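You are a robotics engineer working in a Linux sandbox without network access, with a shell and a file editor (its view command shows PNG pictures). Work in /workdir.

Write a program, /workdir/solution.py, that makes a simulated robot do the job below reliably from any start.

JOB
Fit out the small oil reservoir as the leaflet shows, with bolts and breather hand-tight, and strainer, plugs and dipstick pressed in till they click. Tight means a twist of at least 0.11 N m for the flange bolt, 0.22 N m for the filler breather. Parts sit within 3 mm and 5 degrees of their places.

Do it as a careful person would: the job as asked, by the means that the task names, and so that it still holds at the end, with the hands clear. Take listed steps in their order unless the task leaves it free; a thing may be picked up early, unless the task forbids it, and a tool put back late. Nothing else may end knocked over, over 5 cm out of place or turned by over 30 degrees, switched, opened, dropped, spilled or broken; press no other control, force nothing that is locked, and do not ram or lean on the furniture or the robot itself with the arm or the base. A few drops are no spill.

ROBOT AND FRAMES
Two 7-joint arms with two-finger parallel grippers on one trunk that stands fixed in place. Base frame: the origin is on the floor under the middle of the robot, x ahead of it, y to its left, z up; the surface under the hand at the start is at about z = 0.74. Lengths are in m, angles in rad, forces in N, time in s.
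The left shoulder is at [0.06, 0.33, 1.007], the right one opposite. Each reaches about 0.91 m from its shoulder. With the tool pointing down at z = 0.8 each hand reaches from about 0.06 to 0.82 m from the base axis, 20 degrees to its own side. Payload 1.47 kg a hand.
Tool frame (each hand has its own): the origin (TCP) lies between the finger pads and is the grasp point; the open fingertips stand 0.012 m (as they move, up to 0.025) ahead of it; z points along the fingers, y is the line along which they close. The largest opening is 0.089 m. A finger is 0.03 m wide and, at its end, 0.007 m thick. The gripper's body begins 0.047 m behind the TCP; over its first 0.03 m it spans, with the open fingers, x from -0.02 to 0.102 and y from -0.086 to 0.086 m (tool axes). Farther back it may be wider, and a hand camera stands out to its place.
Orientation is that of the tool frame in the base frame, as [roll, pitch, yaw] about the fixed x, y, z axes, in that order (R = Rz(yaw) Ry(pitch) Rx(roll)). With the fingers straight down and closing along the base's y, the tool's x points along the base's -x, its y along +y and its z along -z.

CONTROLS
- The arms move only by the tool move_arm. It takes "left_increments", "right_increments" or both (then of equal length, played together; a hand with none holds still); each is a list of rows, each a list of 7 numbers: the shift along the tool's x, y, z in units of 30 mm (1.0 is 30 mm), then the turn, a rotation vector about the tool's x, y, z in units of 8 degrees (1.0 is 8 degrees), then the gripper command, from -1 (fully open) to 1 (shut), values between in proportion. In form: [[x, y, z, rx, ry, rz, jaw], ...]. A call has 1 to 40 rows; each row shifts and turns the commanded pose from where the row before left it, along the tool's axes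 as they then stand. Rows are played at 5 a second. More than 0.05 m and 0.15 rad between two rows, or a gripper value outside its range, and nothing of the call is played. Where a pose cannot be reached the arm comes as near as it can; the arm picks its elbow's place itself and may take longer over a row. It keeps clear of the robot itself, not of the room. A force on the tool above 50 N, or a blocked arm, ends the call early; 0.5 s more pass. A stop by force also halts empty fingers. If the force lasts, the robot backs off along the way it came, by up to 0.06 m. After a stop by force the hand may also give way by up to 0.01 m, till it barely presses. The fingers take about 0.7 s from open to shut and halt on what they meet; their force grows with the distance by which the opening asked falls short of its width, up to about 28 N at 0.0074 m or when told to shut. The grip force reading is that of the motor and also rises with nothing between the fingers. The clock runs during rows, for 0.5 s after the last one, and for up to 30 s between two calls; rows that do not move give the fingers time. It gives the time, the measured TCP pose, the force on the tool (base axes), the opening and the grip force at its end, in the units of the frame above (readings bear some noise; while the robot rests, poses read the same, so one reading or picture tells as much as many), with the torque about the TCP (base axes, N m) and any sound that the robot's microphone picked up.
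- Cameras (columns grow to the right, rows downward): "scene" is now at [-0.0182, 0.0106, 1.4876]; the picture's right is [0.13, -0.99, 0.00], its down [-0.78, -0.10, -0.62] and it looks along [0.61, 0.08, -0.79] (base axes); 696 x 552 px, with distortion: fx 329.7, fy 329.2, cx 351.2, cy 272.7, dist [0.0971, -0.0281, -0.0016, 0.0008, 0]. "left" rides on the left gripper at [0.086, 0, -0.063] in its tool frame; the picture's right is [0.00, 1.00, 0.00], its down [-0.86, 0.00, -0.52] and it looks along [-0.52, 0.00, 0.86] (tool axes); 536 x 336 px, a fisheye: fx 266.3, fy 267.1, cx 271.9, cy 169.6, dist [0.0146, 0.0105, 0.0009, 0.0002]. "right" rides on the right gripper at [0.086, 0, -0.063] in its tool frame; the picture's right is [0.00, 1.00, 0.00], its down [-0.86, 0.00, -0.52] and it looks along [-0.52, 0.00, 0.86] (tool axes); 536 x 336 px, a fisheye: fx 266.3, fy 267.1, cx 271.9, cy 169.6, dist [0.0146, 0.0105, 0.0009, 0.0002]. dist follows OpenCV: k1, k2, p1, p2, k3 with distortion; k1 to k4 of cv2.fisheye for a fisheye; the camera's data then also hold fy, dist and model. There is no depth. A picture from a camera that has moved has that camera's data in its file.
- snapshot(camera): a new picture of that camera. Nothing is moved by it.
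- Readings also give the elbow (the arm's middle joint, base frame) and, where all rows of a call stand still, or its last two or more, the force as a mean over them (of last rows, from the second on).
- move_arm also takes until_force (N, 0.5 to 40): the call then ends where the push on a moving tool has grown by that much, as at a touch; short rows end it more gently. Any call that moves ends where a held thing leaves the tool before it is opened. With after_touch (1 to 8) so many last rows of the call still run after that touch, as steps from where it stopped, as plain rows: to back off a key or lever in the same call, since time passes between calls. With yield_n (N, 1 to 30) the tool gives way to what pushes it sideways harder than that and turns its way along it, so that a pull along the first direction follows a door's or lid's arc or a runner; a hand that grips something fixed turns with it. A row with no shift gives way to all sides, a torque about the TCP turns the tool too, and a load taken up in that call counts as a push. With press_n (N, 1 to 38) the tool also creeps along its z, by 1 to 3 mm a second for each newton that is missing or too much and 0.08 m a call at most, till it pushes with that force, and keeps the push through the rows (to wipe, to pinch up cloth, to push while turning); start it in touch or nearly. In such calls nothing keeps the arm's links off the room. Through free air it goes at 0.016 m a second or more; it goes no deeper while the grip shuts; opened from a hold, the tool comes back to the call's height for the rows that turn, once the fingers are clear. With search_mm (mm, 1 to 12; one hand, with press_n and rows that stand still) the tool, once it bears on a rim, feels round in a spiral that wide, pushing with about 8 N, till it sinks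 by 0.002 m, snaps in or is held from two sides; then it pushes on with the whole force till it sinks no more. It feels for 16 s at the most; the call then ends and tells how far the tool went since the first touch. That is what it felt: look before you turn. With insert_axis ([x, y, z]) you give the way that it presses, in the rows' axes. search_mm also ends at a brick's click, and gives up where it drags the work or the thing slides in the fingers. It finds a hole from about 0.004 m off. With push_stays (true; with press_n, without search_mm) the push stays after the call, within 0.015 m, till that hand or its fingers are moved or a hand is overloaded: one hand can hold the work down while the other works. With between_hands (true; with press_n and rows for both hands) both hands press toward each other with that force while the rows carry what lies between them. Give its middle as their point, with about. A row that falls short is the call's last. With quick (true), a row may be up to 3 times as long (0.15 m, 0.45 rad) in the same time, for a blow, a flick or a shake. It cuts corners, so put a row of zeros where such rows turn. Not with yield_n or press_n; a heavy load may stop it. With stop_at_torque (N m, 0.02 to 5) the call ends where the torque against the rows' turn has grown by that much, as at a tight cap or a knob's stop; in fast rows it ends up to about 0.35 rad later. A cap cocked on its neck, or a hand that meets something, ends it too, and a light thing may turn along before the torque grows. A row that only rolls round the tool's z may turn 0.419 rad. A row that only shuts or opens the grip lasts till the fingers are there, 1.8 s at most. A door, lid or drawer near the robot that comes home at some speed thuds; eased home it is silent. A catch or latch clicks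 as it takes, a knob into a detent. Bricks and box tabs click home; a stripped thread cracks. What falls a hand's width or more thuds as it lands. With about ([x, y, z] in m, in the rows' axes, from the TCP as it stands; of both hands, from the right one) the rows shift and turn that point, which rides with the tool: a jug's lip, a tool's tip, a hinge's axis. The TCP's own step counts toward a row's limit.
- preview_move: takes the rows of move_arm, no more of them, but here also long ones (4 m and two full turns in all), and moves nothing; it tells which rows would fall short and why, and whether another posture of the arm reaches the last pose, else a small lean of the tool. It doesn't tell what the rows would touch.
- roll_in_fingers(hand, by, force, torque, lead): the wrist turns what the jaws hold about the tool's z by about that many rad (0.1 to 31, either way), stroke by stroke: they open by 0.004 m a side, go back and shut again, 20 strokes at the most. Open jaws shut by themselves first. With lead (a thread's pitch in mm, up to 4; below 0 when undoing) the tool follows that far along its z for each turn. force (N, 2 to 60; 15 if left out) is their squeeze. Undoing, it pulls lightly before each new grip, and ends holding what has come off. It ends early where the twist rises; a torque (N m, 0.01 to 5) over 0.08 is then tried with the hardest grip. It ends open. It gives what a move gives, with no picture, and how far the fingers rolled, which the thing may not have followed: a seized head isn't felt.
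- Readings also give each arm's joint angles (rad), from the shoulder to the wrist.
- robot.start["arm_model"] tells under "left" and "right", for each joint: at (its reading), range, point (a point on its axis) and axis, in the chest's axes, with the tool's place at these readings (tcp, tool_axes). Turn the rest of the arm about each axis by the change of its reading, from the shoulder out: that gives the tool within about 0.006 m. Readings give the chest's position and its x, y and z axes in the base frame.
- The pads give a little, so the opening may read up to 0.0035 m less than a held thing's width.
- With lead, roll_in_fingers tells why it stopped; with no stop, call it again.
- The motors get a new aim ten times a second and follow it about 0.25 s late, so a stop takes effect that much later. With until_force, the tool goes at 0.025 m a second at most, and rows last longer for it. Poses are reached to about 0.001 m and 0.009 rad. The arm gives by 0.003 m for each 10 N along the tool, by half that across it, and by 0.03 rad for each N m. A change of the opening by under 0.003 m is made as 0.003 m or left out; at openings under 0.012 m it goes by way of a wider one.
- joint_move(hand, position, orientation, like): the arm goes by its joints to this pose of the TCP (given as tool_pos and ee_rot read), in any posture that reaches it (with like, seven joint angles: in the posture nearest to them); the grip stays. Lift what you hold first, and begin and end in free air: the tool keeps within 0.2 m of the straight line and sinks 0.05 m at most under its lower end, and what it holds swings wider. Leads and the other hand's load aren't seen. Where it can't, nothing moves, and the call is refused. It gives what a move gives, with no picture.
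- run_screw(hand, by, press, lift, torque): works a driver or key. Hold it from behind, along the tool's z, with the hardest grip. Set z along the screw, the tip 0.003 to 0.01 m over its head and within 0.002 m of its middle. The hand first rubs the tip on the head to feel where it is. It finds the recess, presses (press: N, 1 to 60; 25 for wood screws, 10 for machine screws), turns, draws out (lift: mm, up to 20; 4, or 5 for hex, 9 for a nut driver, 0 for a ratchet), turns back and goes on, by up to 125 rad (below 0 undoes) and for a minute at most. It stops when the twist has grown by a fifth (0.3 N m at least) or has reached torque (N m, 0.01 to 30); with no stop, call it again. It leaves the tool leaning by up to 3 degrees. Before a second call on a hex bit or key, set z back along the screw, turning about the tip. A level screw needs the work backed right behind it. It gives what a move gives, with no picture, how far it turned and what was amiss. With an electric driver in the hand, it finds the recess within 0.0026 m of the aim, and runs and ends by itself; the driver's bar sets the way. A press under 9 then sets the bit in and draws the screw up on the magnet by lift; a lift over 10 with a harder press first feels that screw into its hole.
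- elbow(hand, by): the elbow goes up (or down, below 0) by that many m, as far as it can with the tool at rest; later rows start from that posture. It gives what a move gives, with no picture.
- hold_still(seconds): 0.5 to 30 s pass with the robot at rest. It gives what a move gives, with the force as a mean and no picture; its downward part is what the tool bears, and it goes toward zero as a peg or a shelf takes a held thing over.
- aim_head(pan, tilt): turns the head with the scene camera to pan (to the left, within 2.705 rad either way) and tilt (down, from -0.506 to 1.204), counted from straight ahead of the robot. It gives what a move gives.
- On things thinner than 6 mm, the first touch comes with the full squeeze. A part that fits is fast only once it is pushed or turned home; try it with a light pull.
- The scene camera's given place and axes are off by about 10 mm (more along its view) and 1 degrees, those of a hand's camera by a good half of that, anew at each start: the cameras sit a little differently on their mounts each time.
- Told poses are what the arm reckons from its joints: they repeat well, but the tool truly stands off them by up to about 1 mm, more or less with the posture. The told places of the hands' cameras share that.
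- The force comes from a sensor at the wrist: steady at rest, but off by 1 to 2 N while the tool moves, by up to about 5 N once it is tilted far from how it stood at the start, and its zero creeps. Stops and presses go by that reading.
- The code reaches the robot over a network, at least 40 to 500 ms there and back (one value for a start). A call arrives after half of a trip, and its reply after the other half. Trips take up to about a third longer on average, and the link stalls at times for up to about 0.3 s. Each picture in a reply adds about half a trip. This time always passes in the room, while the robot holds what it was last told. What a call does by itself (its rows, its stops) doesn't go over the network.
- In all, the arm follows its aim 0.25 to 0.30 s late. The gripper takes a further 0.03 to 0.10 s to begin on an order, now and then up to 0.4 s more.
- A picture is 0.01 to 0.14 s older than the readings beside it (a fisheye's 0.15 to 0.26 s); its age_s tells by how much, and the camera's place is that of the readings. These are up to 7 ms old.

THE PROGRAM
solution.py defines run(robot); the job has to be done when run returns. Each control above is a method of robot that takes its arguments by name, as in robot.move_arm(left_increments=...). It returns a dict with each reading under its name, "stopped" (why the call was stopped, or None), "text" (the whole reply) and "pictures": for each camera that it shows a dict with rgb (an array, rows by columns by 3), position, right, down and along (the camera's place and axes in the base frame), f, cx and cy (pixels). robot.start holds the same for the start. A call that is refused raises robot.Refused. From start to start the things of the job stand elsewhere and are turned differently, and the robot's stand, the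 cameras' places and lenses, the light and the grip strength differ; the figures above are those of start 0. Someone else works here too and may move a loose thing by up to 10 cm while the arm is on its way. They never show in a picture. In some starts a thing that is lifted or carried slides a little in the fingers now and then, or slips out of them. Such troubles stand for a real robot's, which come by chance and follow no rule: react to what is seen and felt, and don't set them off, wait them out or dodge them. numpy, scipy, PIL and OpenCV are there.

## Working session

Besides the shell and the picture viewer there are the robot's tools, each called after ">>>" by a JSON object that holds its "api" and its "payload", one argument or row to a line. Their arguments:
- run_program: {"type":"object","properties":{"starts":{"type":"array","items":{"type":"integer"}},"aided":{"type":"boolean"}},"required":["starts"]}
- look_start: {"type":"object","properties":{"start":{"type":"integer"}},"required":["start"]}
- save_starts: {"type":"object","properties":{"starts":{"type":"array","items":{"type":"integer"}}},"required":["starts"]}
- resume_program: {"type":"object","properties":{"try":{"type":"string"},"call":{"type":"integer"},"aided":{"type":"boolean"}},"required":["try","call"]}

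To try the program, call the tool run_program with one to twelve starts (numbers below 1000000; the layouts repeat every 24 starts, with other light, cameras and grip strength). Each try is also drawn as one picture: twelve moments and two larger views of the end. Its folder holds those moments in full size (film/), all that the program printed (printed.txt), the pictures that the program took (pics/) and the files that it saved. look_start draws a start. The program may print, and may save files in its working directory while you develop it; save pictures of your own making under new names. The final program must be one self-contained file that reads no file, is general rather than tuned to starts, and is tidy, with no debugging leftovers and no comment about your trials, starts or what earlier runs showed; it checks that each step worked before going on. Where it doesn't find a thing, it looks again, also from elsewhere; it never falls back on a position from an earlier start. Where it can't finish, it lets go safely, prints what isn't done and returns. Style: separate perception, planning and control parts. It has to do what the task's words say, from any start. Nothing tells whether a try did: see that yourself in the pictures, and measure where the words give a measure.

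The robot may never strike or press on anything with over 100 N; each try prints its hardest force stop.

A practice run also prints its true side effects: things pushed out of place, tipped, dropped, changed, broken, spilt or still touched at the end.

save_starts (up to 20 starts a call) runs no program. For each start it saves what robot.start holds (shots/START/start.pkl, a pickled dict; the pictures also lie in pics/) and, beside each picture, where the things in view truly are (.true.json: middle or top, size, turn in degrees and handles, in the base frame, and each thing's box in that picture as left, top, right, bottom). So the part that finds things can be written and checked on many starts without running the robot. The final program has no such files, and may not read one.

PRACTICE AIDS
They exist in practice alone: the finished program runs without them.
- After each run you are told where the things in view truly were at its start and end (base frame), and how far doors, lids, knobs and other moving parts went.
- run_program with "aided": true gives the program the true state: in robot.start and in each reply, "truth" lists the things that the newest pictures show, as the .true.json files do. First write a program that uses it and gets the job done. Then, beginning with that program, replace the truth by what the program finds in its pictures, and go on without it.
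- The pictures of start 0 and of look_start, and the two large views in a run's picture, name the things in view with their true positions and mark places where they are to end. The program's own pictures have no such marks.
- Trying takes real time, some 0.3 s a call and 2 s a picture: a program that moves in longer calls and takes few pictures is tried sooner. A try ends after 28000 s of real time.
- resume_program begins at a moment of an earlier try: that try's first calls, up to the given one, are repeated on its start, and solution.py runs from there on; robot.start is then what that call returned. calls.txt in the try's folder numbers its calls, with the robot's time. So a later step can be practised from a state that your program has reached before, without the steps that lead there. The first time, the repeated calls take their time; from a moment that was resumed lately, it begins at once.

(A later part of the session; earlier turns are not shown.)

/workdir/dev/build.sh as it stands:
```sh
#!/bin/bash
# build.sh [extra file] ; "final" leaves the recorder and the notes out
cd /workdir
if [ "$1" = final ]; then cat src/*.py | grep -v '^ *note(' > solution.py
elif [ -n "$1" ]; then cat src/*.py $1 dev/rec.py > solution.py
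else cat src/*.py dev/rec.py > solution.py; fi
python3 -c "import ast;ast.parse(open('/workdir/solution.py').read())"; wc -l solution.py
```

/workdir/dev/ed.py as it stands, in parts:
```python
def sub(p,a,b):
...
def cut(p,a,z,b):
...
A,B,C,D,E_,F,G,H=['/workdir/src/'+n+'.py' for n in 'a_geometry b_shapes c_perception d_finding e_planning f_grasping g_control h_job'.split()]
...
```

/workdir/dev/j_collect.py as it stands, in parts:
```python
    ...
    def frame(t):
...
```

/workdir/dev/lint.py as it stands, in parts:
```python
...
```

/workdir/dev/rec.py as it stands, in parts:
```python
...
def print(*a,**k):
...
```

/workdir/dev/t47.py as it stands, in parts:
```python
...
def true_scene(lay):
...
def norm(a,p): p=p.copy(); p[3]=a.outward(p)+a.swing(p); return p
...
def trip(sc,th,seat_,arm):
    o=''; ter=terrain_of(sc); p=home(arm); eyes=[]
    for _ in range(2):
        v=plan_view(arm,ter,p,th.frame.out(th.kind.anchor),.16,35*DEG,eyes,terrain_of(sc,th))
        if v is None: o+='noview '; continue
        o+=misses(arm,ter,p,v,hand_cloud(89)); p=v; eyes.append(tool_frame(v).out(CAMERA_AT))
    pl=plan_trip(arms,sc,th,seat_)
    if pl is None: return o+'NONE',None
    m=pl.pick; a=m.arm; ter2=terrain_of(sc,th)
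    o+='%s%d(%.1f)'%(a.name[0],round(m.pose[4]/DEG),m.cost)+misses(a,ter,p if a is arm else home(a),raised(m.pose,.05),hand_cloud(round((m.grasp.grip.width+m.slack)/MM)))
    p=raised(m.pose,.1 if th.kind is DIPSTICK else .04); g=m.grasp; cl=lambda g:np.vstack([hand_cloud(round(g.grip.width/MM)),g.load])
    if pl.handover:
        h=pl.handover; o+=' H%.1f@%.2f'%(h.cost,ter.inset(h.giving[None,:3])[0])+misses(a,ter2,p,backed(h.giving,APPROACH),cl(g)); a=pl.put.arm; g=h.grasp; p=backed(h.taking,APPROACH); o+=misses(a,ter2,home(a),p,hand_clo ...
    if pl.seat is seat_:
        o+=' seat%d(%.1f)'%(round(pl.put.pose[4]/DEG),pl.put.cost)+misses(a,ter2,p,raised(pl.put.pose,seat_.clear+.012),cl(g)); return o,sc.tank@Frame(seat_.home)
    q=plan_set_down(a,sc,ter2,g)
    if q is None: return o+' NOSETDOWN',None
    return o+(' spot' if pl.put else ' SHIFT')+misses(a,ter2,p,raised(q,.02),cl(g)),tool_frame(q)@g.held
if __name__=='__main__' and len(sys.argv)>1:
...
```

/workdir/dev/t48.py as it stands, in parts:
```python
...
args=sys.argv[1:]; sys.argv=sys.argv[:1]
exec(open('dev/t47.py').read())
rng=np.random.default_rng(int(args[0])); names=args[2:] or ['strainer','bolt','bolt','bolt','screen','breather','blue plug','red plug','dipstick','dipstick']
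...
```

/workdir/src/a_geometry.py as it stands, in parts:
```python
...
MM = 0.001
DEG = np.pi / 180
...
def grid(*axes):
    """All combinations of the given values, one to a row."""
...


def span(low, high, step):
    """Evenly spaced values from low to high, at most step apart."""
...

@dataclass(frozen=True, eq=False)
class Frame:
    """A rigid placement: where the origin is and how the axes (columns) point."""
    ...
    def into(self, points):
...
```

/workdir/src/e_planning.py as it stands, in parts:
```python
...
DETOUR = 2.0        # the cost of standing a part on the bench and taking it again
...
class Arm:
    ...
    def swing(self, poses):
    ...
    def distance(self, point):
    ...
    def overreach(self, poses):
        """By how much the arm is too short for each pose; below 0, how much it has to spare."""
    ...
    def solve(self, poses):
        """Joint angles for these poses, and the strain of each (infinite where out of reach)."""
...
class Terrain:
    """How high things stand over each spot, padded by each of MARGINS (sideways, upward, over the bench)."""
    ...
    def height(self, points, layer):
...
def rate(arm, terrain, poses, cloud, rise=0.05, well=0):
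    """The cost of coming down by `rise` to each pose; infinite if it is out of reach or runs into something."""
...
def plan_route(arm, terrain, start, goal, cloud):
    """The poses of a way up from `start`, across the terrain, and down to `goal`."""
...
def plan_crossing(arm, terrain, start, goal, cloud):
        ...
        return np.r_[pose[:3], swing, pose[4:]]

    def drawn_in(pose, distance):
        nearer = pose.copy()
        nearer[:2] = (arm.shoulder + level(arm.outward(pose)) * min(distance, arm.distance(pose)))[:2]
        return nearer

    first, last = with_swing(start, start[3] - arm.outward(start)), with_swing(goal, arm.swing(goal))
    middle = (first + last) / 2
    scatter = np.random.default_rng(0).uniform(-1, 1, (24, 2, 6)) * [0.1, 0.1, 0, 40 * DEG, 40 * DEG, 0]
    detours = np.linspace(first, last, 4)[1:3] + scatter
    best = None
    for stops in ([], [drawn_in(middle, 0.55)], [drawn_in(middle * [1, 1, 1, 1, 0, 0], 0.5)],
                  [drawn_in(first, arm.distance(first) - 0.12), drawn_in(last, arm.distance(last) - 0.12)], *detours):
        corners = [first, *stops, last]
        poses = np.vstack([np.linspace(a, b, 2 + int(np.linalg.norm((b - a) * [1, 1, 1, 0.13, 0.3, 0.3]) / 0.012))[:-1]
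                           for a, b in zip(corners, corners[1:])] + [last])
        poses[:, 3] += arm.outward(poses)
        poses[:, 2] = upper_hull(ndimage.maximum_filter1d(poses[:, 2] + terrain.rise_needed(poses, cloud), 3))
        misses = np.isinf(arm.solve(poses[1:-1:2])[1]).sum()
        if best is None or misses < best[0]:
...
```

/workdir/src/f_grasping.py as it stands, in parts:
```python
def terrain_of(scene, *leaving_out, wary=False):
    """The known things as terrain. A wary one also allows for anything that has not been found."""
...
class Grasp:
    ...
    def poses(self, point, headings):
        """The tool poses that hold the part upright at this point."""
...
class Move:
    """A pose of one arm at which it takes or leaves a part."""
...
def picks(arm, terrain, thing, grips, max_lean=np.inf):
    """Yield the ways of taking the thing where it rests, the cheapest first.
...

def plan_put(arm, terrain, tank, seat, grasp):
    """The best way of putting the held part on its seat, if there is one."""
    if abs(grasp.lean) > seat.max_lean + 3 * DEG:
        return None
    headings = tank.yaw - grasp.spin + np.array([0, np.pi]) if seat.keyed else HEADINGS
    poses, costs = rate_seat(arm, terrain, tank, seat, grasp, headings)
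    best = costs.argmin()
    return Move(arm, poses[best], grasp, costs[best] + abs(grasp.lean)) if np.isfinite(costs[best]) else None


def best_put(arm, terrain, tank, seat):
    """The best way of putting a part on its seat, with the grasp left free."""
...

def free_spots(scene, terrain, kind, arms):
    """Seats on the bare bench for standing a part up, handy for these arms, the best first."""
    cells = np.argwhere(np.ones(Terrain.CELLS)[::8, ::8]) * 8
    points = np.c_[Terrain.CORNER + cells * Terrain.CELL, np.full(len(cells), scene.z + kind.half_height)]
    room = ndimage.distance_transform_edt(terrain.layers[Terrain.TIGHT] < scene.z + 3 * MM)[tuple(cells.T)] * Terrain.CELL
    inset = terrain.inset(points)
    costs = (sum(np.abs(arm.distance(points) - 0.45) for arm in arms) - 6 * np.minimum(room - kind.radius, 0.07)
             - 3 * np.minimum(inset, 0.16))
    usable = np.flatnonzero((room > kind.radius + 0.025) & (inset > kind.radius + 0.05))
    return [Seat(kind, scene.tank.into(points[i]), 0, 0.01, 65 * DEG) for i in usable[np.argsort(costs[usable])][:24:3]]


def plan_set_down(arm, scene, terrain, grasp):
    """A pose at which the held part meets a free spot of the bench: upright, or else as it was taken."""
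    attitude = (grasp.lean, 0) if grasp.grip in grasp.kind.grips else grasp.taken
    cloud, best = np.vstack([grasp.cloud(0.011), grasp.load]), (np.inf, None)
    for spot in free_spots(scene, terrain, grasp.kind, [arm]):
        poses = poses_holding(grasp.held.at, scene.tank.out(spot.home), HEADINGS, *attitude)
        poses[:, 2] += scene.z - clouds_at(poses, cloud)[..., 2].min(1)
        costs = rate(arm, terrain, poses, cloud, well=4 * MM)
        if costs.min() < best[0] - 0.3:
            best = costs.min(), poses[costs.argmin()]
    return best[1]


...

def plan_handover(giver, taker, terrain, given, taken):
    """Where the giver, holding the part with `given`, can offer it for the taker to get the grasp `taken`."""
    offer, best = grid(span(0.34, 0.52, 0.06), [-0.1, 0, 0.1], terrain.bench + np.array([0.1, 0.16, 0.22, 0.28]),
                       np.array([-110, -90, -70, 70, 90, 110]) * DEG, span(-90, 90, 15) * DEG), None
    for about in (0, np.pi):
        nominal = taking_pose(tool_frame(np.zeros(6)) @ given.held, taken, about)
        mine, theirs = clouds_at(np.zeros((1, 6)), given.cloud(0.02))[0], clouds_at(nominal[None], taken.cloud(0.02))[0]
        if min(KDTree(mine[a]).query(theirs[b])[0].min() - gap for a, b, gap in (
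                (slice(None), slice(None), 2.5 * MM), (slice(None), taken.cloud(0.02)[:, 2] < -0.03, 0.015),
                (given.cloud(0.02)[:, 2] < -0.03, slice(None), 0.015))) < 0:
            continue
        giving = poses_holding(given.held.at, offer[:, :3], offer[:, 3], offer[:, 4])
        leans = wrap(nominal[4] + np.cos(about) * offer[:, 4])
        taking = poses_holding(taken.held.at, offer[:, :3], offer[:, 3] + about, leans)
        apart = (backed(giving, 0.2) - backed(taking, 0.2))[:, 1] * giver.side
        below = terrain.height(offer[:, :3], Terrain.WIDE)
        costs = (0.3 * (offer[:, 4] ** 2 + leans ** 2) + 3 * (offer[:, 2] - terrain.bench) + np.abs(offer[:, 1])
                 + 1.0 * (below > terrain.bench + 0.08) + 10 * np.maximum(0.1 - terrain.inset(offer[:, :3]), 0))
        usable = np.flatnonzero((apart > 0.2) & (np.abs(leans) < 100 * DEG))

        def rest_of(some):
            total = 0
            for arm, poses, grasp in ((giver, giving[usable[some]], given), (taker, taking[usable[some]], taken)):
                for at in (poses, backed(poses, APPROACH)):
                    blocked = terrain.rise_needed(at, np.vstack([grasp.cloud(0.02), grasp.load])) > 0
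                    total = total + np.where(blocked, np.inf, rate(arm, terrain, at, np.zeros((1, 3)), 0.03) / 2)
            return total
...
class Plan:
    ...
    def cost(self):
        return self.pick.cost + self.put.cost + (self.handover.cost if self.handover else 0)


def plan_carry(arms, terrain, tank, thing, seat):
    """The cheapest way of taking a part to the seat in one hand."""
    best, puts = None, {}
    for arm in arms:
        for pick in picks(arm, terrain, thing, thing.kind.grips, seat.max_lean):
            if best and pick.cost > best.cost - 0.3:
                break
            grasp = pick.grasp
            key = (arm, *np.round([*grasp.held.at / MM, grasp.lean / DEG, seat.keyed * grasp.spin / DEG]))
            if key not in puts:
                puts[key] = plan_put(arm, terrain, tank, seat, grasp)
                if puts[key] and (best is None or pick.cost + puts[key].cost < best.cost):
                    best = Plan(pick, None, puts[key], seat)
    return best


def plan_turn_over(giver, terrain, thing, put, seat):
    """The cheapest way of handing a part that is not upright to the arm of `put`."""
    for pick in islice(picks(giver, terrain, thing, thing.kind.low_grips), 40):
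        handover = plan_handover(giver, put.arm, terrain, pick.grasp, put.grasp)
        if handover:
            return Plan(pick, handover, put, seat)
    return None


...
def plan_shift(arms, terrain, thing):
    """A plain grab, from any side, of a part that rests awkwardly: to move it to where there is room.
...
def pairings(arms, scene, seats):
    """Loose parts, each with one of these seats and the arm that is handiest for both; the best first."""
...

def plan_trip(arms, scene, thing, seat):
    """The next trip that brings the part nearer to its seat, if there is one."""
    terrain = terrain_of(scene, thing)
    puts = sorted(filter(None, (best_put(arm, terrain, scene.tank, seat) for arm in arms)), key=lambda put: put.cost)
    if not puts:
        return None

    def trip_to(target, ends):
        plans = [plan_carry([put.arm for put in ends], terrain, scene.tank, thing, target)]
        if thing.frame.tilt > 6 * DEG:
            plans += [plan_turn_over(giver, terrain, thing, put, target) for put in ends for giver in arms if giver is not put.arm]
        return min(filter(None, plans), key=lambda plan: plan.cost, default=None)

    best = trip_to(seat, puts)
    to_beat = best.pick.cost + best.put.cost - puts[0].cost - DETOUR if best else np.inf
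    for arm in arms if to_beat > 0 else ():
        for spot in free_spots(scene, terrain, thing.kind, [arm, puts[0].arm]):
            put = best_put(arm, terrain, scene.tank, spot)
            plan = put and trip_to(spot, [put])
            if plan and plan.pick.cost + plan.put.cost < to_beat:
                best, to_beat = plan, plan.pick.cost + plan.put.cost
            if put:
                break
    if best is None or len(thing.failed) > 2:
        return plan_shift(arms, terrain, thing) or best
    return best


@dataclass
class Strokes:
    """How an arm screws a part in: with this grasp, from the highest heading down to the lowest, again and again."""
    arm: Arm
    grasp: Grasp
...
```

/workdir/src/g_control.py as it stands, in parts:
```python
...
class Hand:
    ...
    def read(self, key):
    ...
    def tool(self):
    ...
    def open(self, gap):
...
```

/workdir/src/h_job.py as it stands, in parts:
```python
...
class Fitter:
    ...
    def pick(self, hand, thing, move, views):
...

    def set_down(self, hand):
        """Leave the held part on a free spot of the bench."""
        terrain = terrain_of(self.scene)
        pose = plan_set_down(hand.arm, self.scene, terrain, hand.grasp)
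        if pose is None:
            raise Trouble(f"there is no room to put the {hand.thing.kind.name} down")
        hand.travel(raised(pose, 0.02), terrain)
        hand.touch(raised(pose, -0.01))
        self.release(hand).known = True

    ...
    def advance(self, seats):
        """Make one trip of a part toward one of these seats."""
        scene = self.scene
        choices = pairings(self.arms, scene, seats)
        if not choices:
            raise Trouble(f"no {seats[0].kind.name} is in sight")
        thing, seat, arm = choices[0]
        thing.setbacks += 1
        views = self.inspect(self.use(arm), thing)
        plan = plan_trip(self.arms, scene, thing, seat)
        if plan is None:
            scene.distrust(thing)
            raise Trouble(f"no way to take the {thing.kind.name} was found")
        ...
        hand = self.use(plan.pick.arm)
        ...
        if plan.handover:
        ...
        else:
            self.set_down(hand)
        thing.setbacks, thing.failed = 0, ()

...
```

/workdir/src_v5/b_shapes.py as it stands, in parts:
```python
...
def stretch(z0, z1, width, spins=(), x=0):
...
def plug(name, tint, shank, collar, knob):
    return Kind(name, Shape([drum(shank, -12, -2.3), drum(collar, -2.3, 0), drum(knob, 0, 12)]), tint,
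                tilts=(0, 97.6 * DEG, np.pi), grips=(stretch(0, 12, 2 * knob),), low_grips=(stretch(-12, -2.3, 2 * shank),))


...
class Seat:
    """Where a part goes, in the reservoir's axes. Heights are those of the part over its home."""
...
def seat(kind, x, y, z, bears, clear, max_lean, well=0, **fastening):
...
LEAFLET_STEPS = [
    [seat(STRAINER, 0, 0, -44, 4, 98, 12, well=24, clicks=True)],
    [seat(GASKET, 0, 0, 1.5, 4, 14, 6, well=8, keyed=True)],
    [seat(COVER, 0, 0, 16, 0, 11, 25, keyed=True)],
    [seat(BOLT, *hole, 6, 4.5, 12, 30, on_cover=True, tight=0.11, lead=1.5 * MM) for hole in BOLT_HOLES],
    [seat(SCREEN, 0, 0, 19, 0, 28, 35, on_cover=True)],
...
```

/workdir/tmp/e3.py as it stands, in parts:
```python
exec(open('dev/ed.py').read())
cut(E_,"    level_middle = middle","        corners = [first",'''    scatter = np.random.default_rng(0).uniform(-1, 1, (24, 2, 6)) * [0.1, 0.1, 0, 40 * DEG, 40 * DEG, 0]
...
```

```bash
cd /workdir && rm -rf src_v6 && cp -r src src_v6 && cat dev/ed.py && cat > tmp/e1.py <<'EOF'
exec(open('dev/ed.py').read())
cut(F,'def free_spots(','def plan_set_down(','''def free_spots(scene, terrain, kind, arms, near):
    """Seats on the bare bench, well inside its edge, handy for these arms and near this point; the best first."""
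    cells = np.argwhere(np.ones(Terrain.CELLS)[::8, ::8]) * 8
    points = np.c_[Terrain.CORNER + cells * Terrain.CELL, np.full(len(cells), scene.z + kind.half_height)]
    room = ndimage.distance_transform_edt(terrain.layers[Terrain.TIGHT] < scene.z + 3 * MM)[tuple(cells.T)] * Terrain.CELL
    inset, spots = terrain.inset(points), []
    costs = (sum(np.abs(arm.distance(points) - 0.45) for arm in arms) + np.linalg.norm(points - near, axis=1)
             - 6 * np.minimum(room - kind.radius, 0.07) - 3 * np.minimum(inset, 0.2))
    costs[(room < kind.radius + 0.025) | (inset < kind.radius + 0.05)] = np.inf
    while len(spots) < 6 and np.isfinite(costs.min()):
        best = points[costs.argmin()]
        spots.append(Seat(kind, scene.tank.into(best), 0, 0.01, 65 * DEG))
        costs[np.linalg.norm(points - best, axis=1) < 0.05] = np.inf
    return spots


''')
sub(F,'def plan_set_down(arm, scene, terrain, grasp):\n    """A pose at which the held part meets a free spot of the bench: upright, or else as it was taken."""','def plan_set_down(arm, scene, terrain, grasp, near):\n    """A pose at which the held part meets a free spot of the bench: upright, or else as it was taken."""')
sub(F,'free_spots(scene, terrain, grasp.kind, [arm]):','free_spots(scene, terrain, grasp.kind, [arm], near):')
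sub(F,'''def plan_carry(arms, terrain, tank, thing, seat):
    """The cheapest way of taking a part to the seat in one hand."""''','''def plan_carry(arms, terrain, tank, thing, seat, grips):
    """The cheapest way of taking a part to the seat in one hand, by one of these grips."""''')
sub(F,'picks(arm, terrain, thing, thing.kind.grips, seat.max_lean)','picks(arm, terrain, thing, grips, seat.max_lean)')
sub(F,'''        return self.pick.cost + self.put.cost + (self.handover.cost if self.handover else 0)''',
'''        """A handover counts for more with a large part, which would roll far if it fell from up there."""
        handing = self.handover.cost + (self.pick.grasp.kind.radius / 0.01) ** 2 if self.handover else 0
        return self.pick.cost + handing + self.put.cost''')
cut(F,'def plan_trip(','@dataclass\nclass Strokes','''def plan_trip(arms, scene, thing, seat):
    """The next trip that brings the part nearer to its seat, if there is one."""
    terrain, kind, upright = terrain_of(scene, thing), thing.kind, thing.frame.tilt < 6 * DEG

    def puts_on(target):
        return sorted(filter(None, (best_put(arm, terrain, scene.tank, target) for arm in arms)), key=lambda put: put.cost)

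    def trips_to(target, ends, grips):
        plans = [plan_carry([put.arm for put in ends], terrain, scene.tank, thing, target, grips)]
        plans += [plan_turn_over(giver, terrain, thing, put, target)
                  for put in ends for giver in arms if giver is not put.arm and not upright]
        return [plan for plan in plans if plan]

    puts = puts_on(seat)
    if not puts:
        return None
    rated = [(plan.cost, plan) for plan in trips_to(seat, puts, kind.grips)]
    for spot in free_spots(scene, terrain, kind, [puts[0].arm], thing.frame.at):
        if any(cost < puts[0].cost + DETOUR + 1.5 for cost, _ in rated):
            break
        stops = puts_on(spot)
        onward = min((stop.cost + put.cost for stop in stops for put in puts if put.arm is stop.arm), default=np.inf)
        if onward < min((cost for cost, _ in rated), default=np.inf) - DETOUR:
            grips = kind.grips if upright else kind.grips + kind.low_grips
            rated += [(plan.cost + DETOUR + onward, plan) for plan in trips_to(spot, stops, grips)]
    best = min(rated, key=lambda pair: pair[0], default=(0, None))[1]
    if best is None or len(thing.failed) > 2:
        return plan_shift(arms, terrain, thing) or best
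    return best


''')
sub(H,'''    def set_down(self, hand):
        """Leave the held part on a free spot of the bench."""
        terrain = terrain_of(self.scene)
        pose = plan_set_down(hand.arm, self.scene, terrain, hand.grasp)
''','''    def set_down(self, hand, move=None):
        """Leave the held part on the bench: as planned, or else on any free spot."""
        terrain = terrain_of(self.scene)
        pose = move.pose if move else plan_set_down(hand.arm, self.scene, terrain, hand.grasp, hand.tool.at)
''')
sub(H,"            self.set_down(hand)\n        thing.setbacks","            self.set_down(hand, plan.put)\n        thing.setbacks")
sub(B,'tilts=(0, 97.6 * DEG, np.pi), grips=(stretch(0, 12, 2 * knob),), low_grips=(stretch(-12, -2.3, 2 * shank),))','tilts=(0, 62 * DEG, 97.6 * DEG, np.pi),\n                grips=(stretch(0, 12, 2 * knob),), low_grips=(stretch(-12, -2.3, 2 * shank),))')
sub('dev/t47.py',"q=plan_set_down(a,sc,ter2,g)","q=pl.put.pose if pl.put else plan_set_down(a,sc,ter2,g,p[:3])")
sub('dev/t47.py',"(' spot' if pl.put else ' SHIFT')","(' spot%d(%.1f)@%.2f,%.2f'%(round(q[4]/DEG),pl.put.cost,ter.inset(q[None,:3])[0],np.linalg.norm((q-m.pose)[:2])) if pl.put else ' SHIFT')")
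EOF
python3 tmp/e1.py && dev/build.sh && python3 dev/lint.py; (OMP_NUM_THREADS=1 python3 dev/t47.py 0 1 2 3 > tmp/o1.txt 2>&1 & OMP_NUM_THREADS=1 python3 dev/t47.py 4 5 6 7 > tmp/o2.txt 2>&1; wait); cat tmp/o1.txt tmp/o2.txt
```

```text
def sub(p,a,b):
    s=open(p).read(); assert s.count(a)==1,(p,a,s.count(a)); open(p,'w').write(s.replace(a,b))
def cut(p,a,z,b):
    s=open(p).read(); assert s.count(a)==1,(p,a,s.count(a)); i=s.index(a); j=s.index(z,i+1) if z else len(s); open(p,'w').write(s[:i]+b+s[j:])
A,B,C,D,E_,F,G,H=['/workdir/src/'+n+'.py' for n in 'a_geometry b_shapes c_perception d_finding e_planning f_grasping g_control h_job'.split()]
R='/workdir/dev/rec.py'
2432 solution.py
undefined set()
unused [] {'_'} []
0 38s left 0 strainer l-30(0.8) spot60(1.2)@0.15,0.11 | bolt r25(2.9) seat25(0.4)
1 58s left 0 strainer l45(1.8)!2 spot-45(0.8)@0.19,0.09 | bolt r52(3.9) H1.1@0.15 seat0(0.7) | bolt r-10(3.9) seat-10(0.5) | blue plug r-20(2.6) seat-20(0.7)
2 34s left 0 strainer l-30(0.8) spot60(1.3)@0.17,0.11
3 42s left 0 strainer l-25(0.7) spot65(1.4)@0.21,0.07 | breather r30(1.9) seat30(0.6)
4 37s left 0 strainer l60(1.8) spot-30(0.5)@0.09,0.31 | bolt r20(2.1) seat20(0.4)
5 38s left 0 strainer l-30(0.8) spot60(1.1)@0.20,0.04 | bolt r-15(3.8) seat-15(0.3) | bolt ^r0(1.0) seat0(0.3)
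6 37s left 0 strainer l-25(1.1) spot65(1.4)@0.20,0.18 | bolt l-20(1.7) seat-20(0.7) | screen r25(2.1) seat25(0.7)
7 32s left 0 strainer l-30(0.8) spot60(1.1)@0.18,0.19
```

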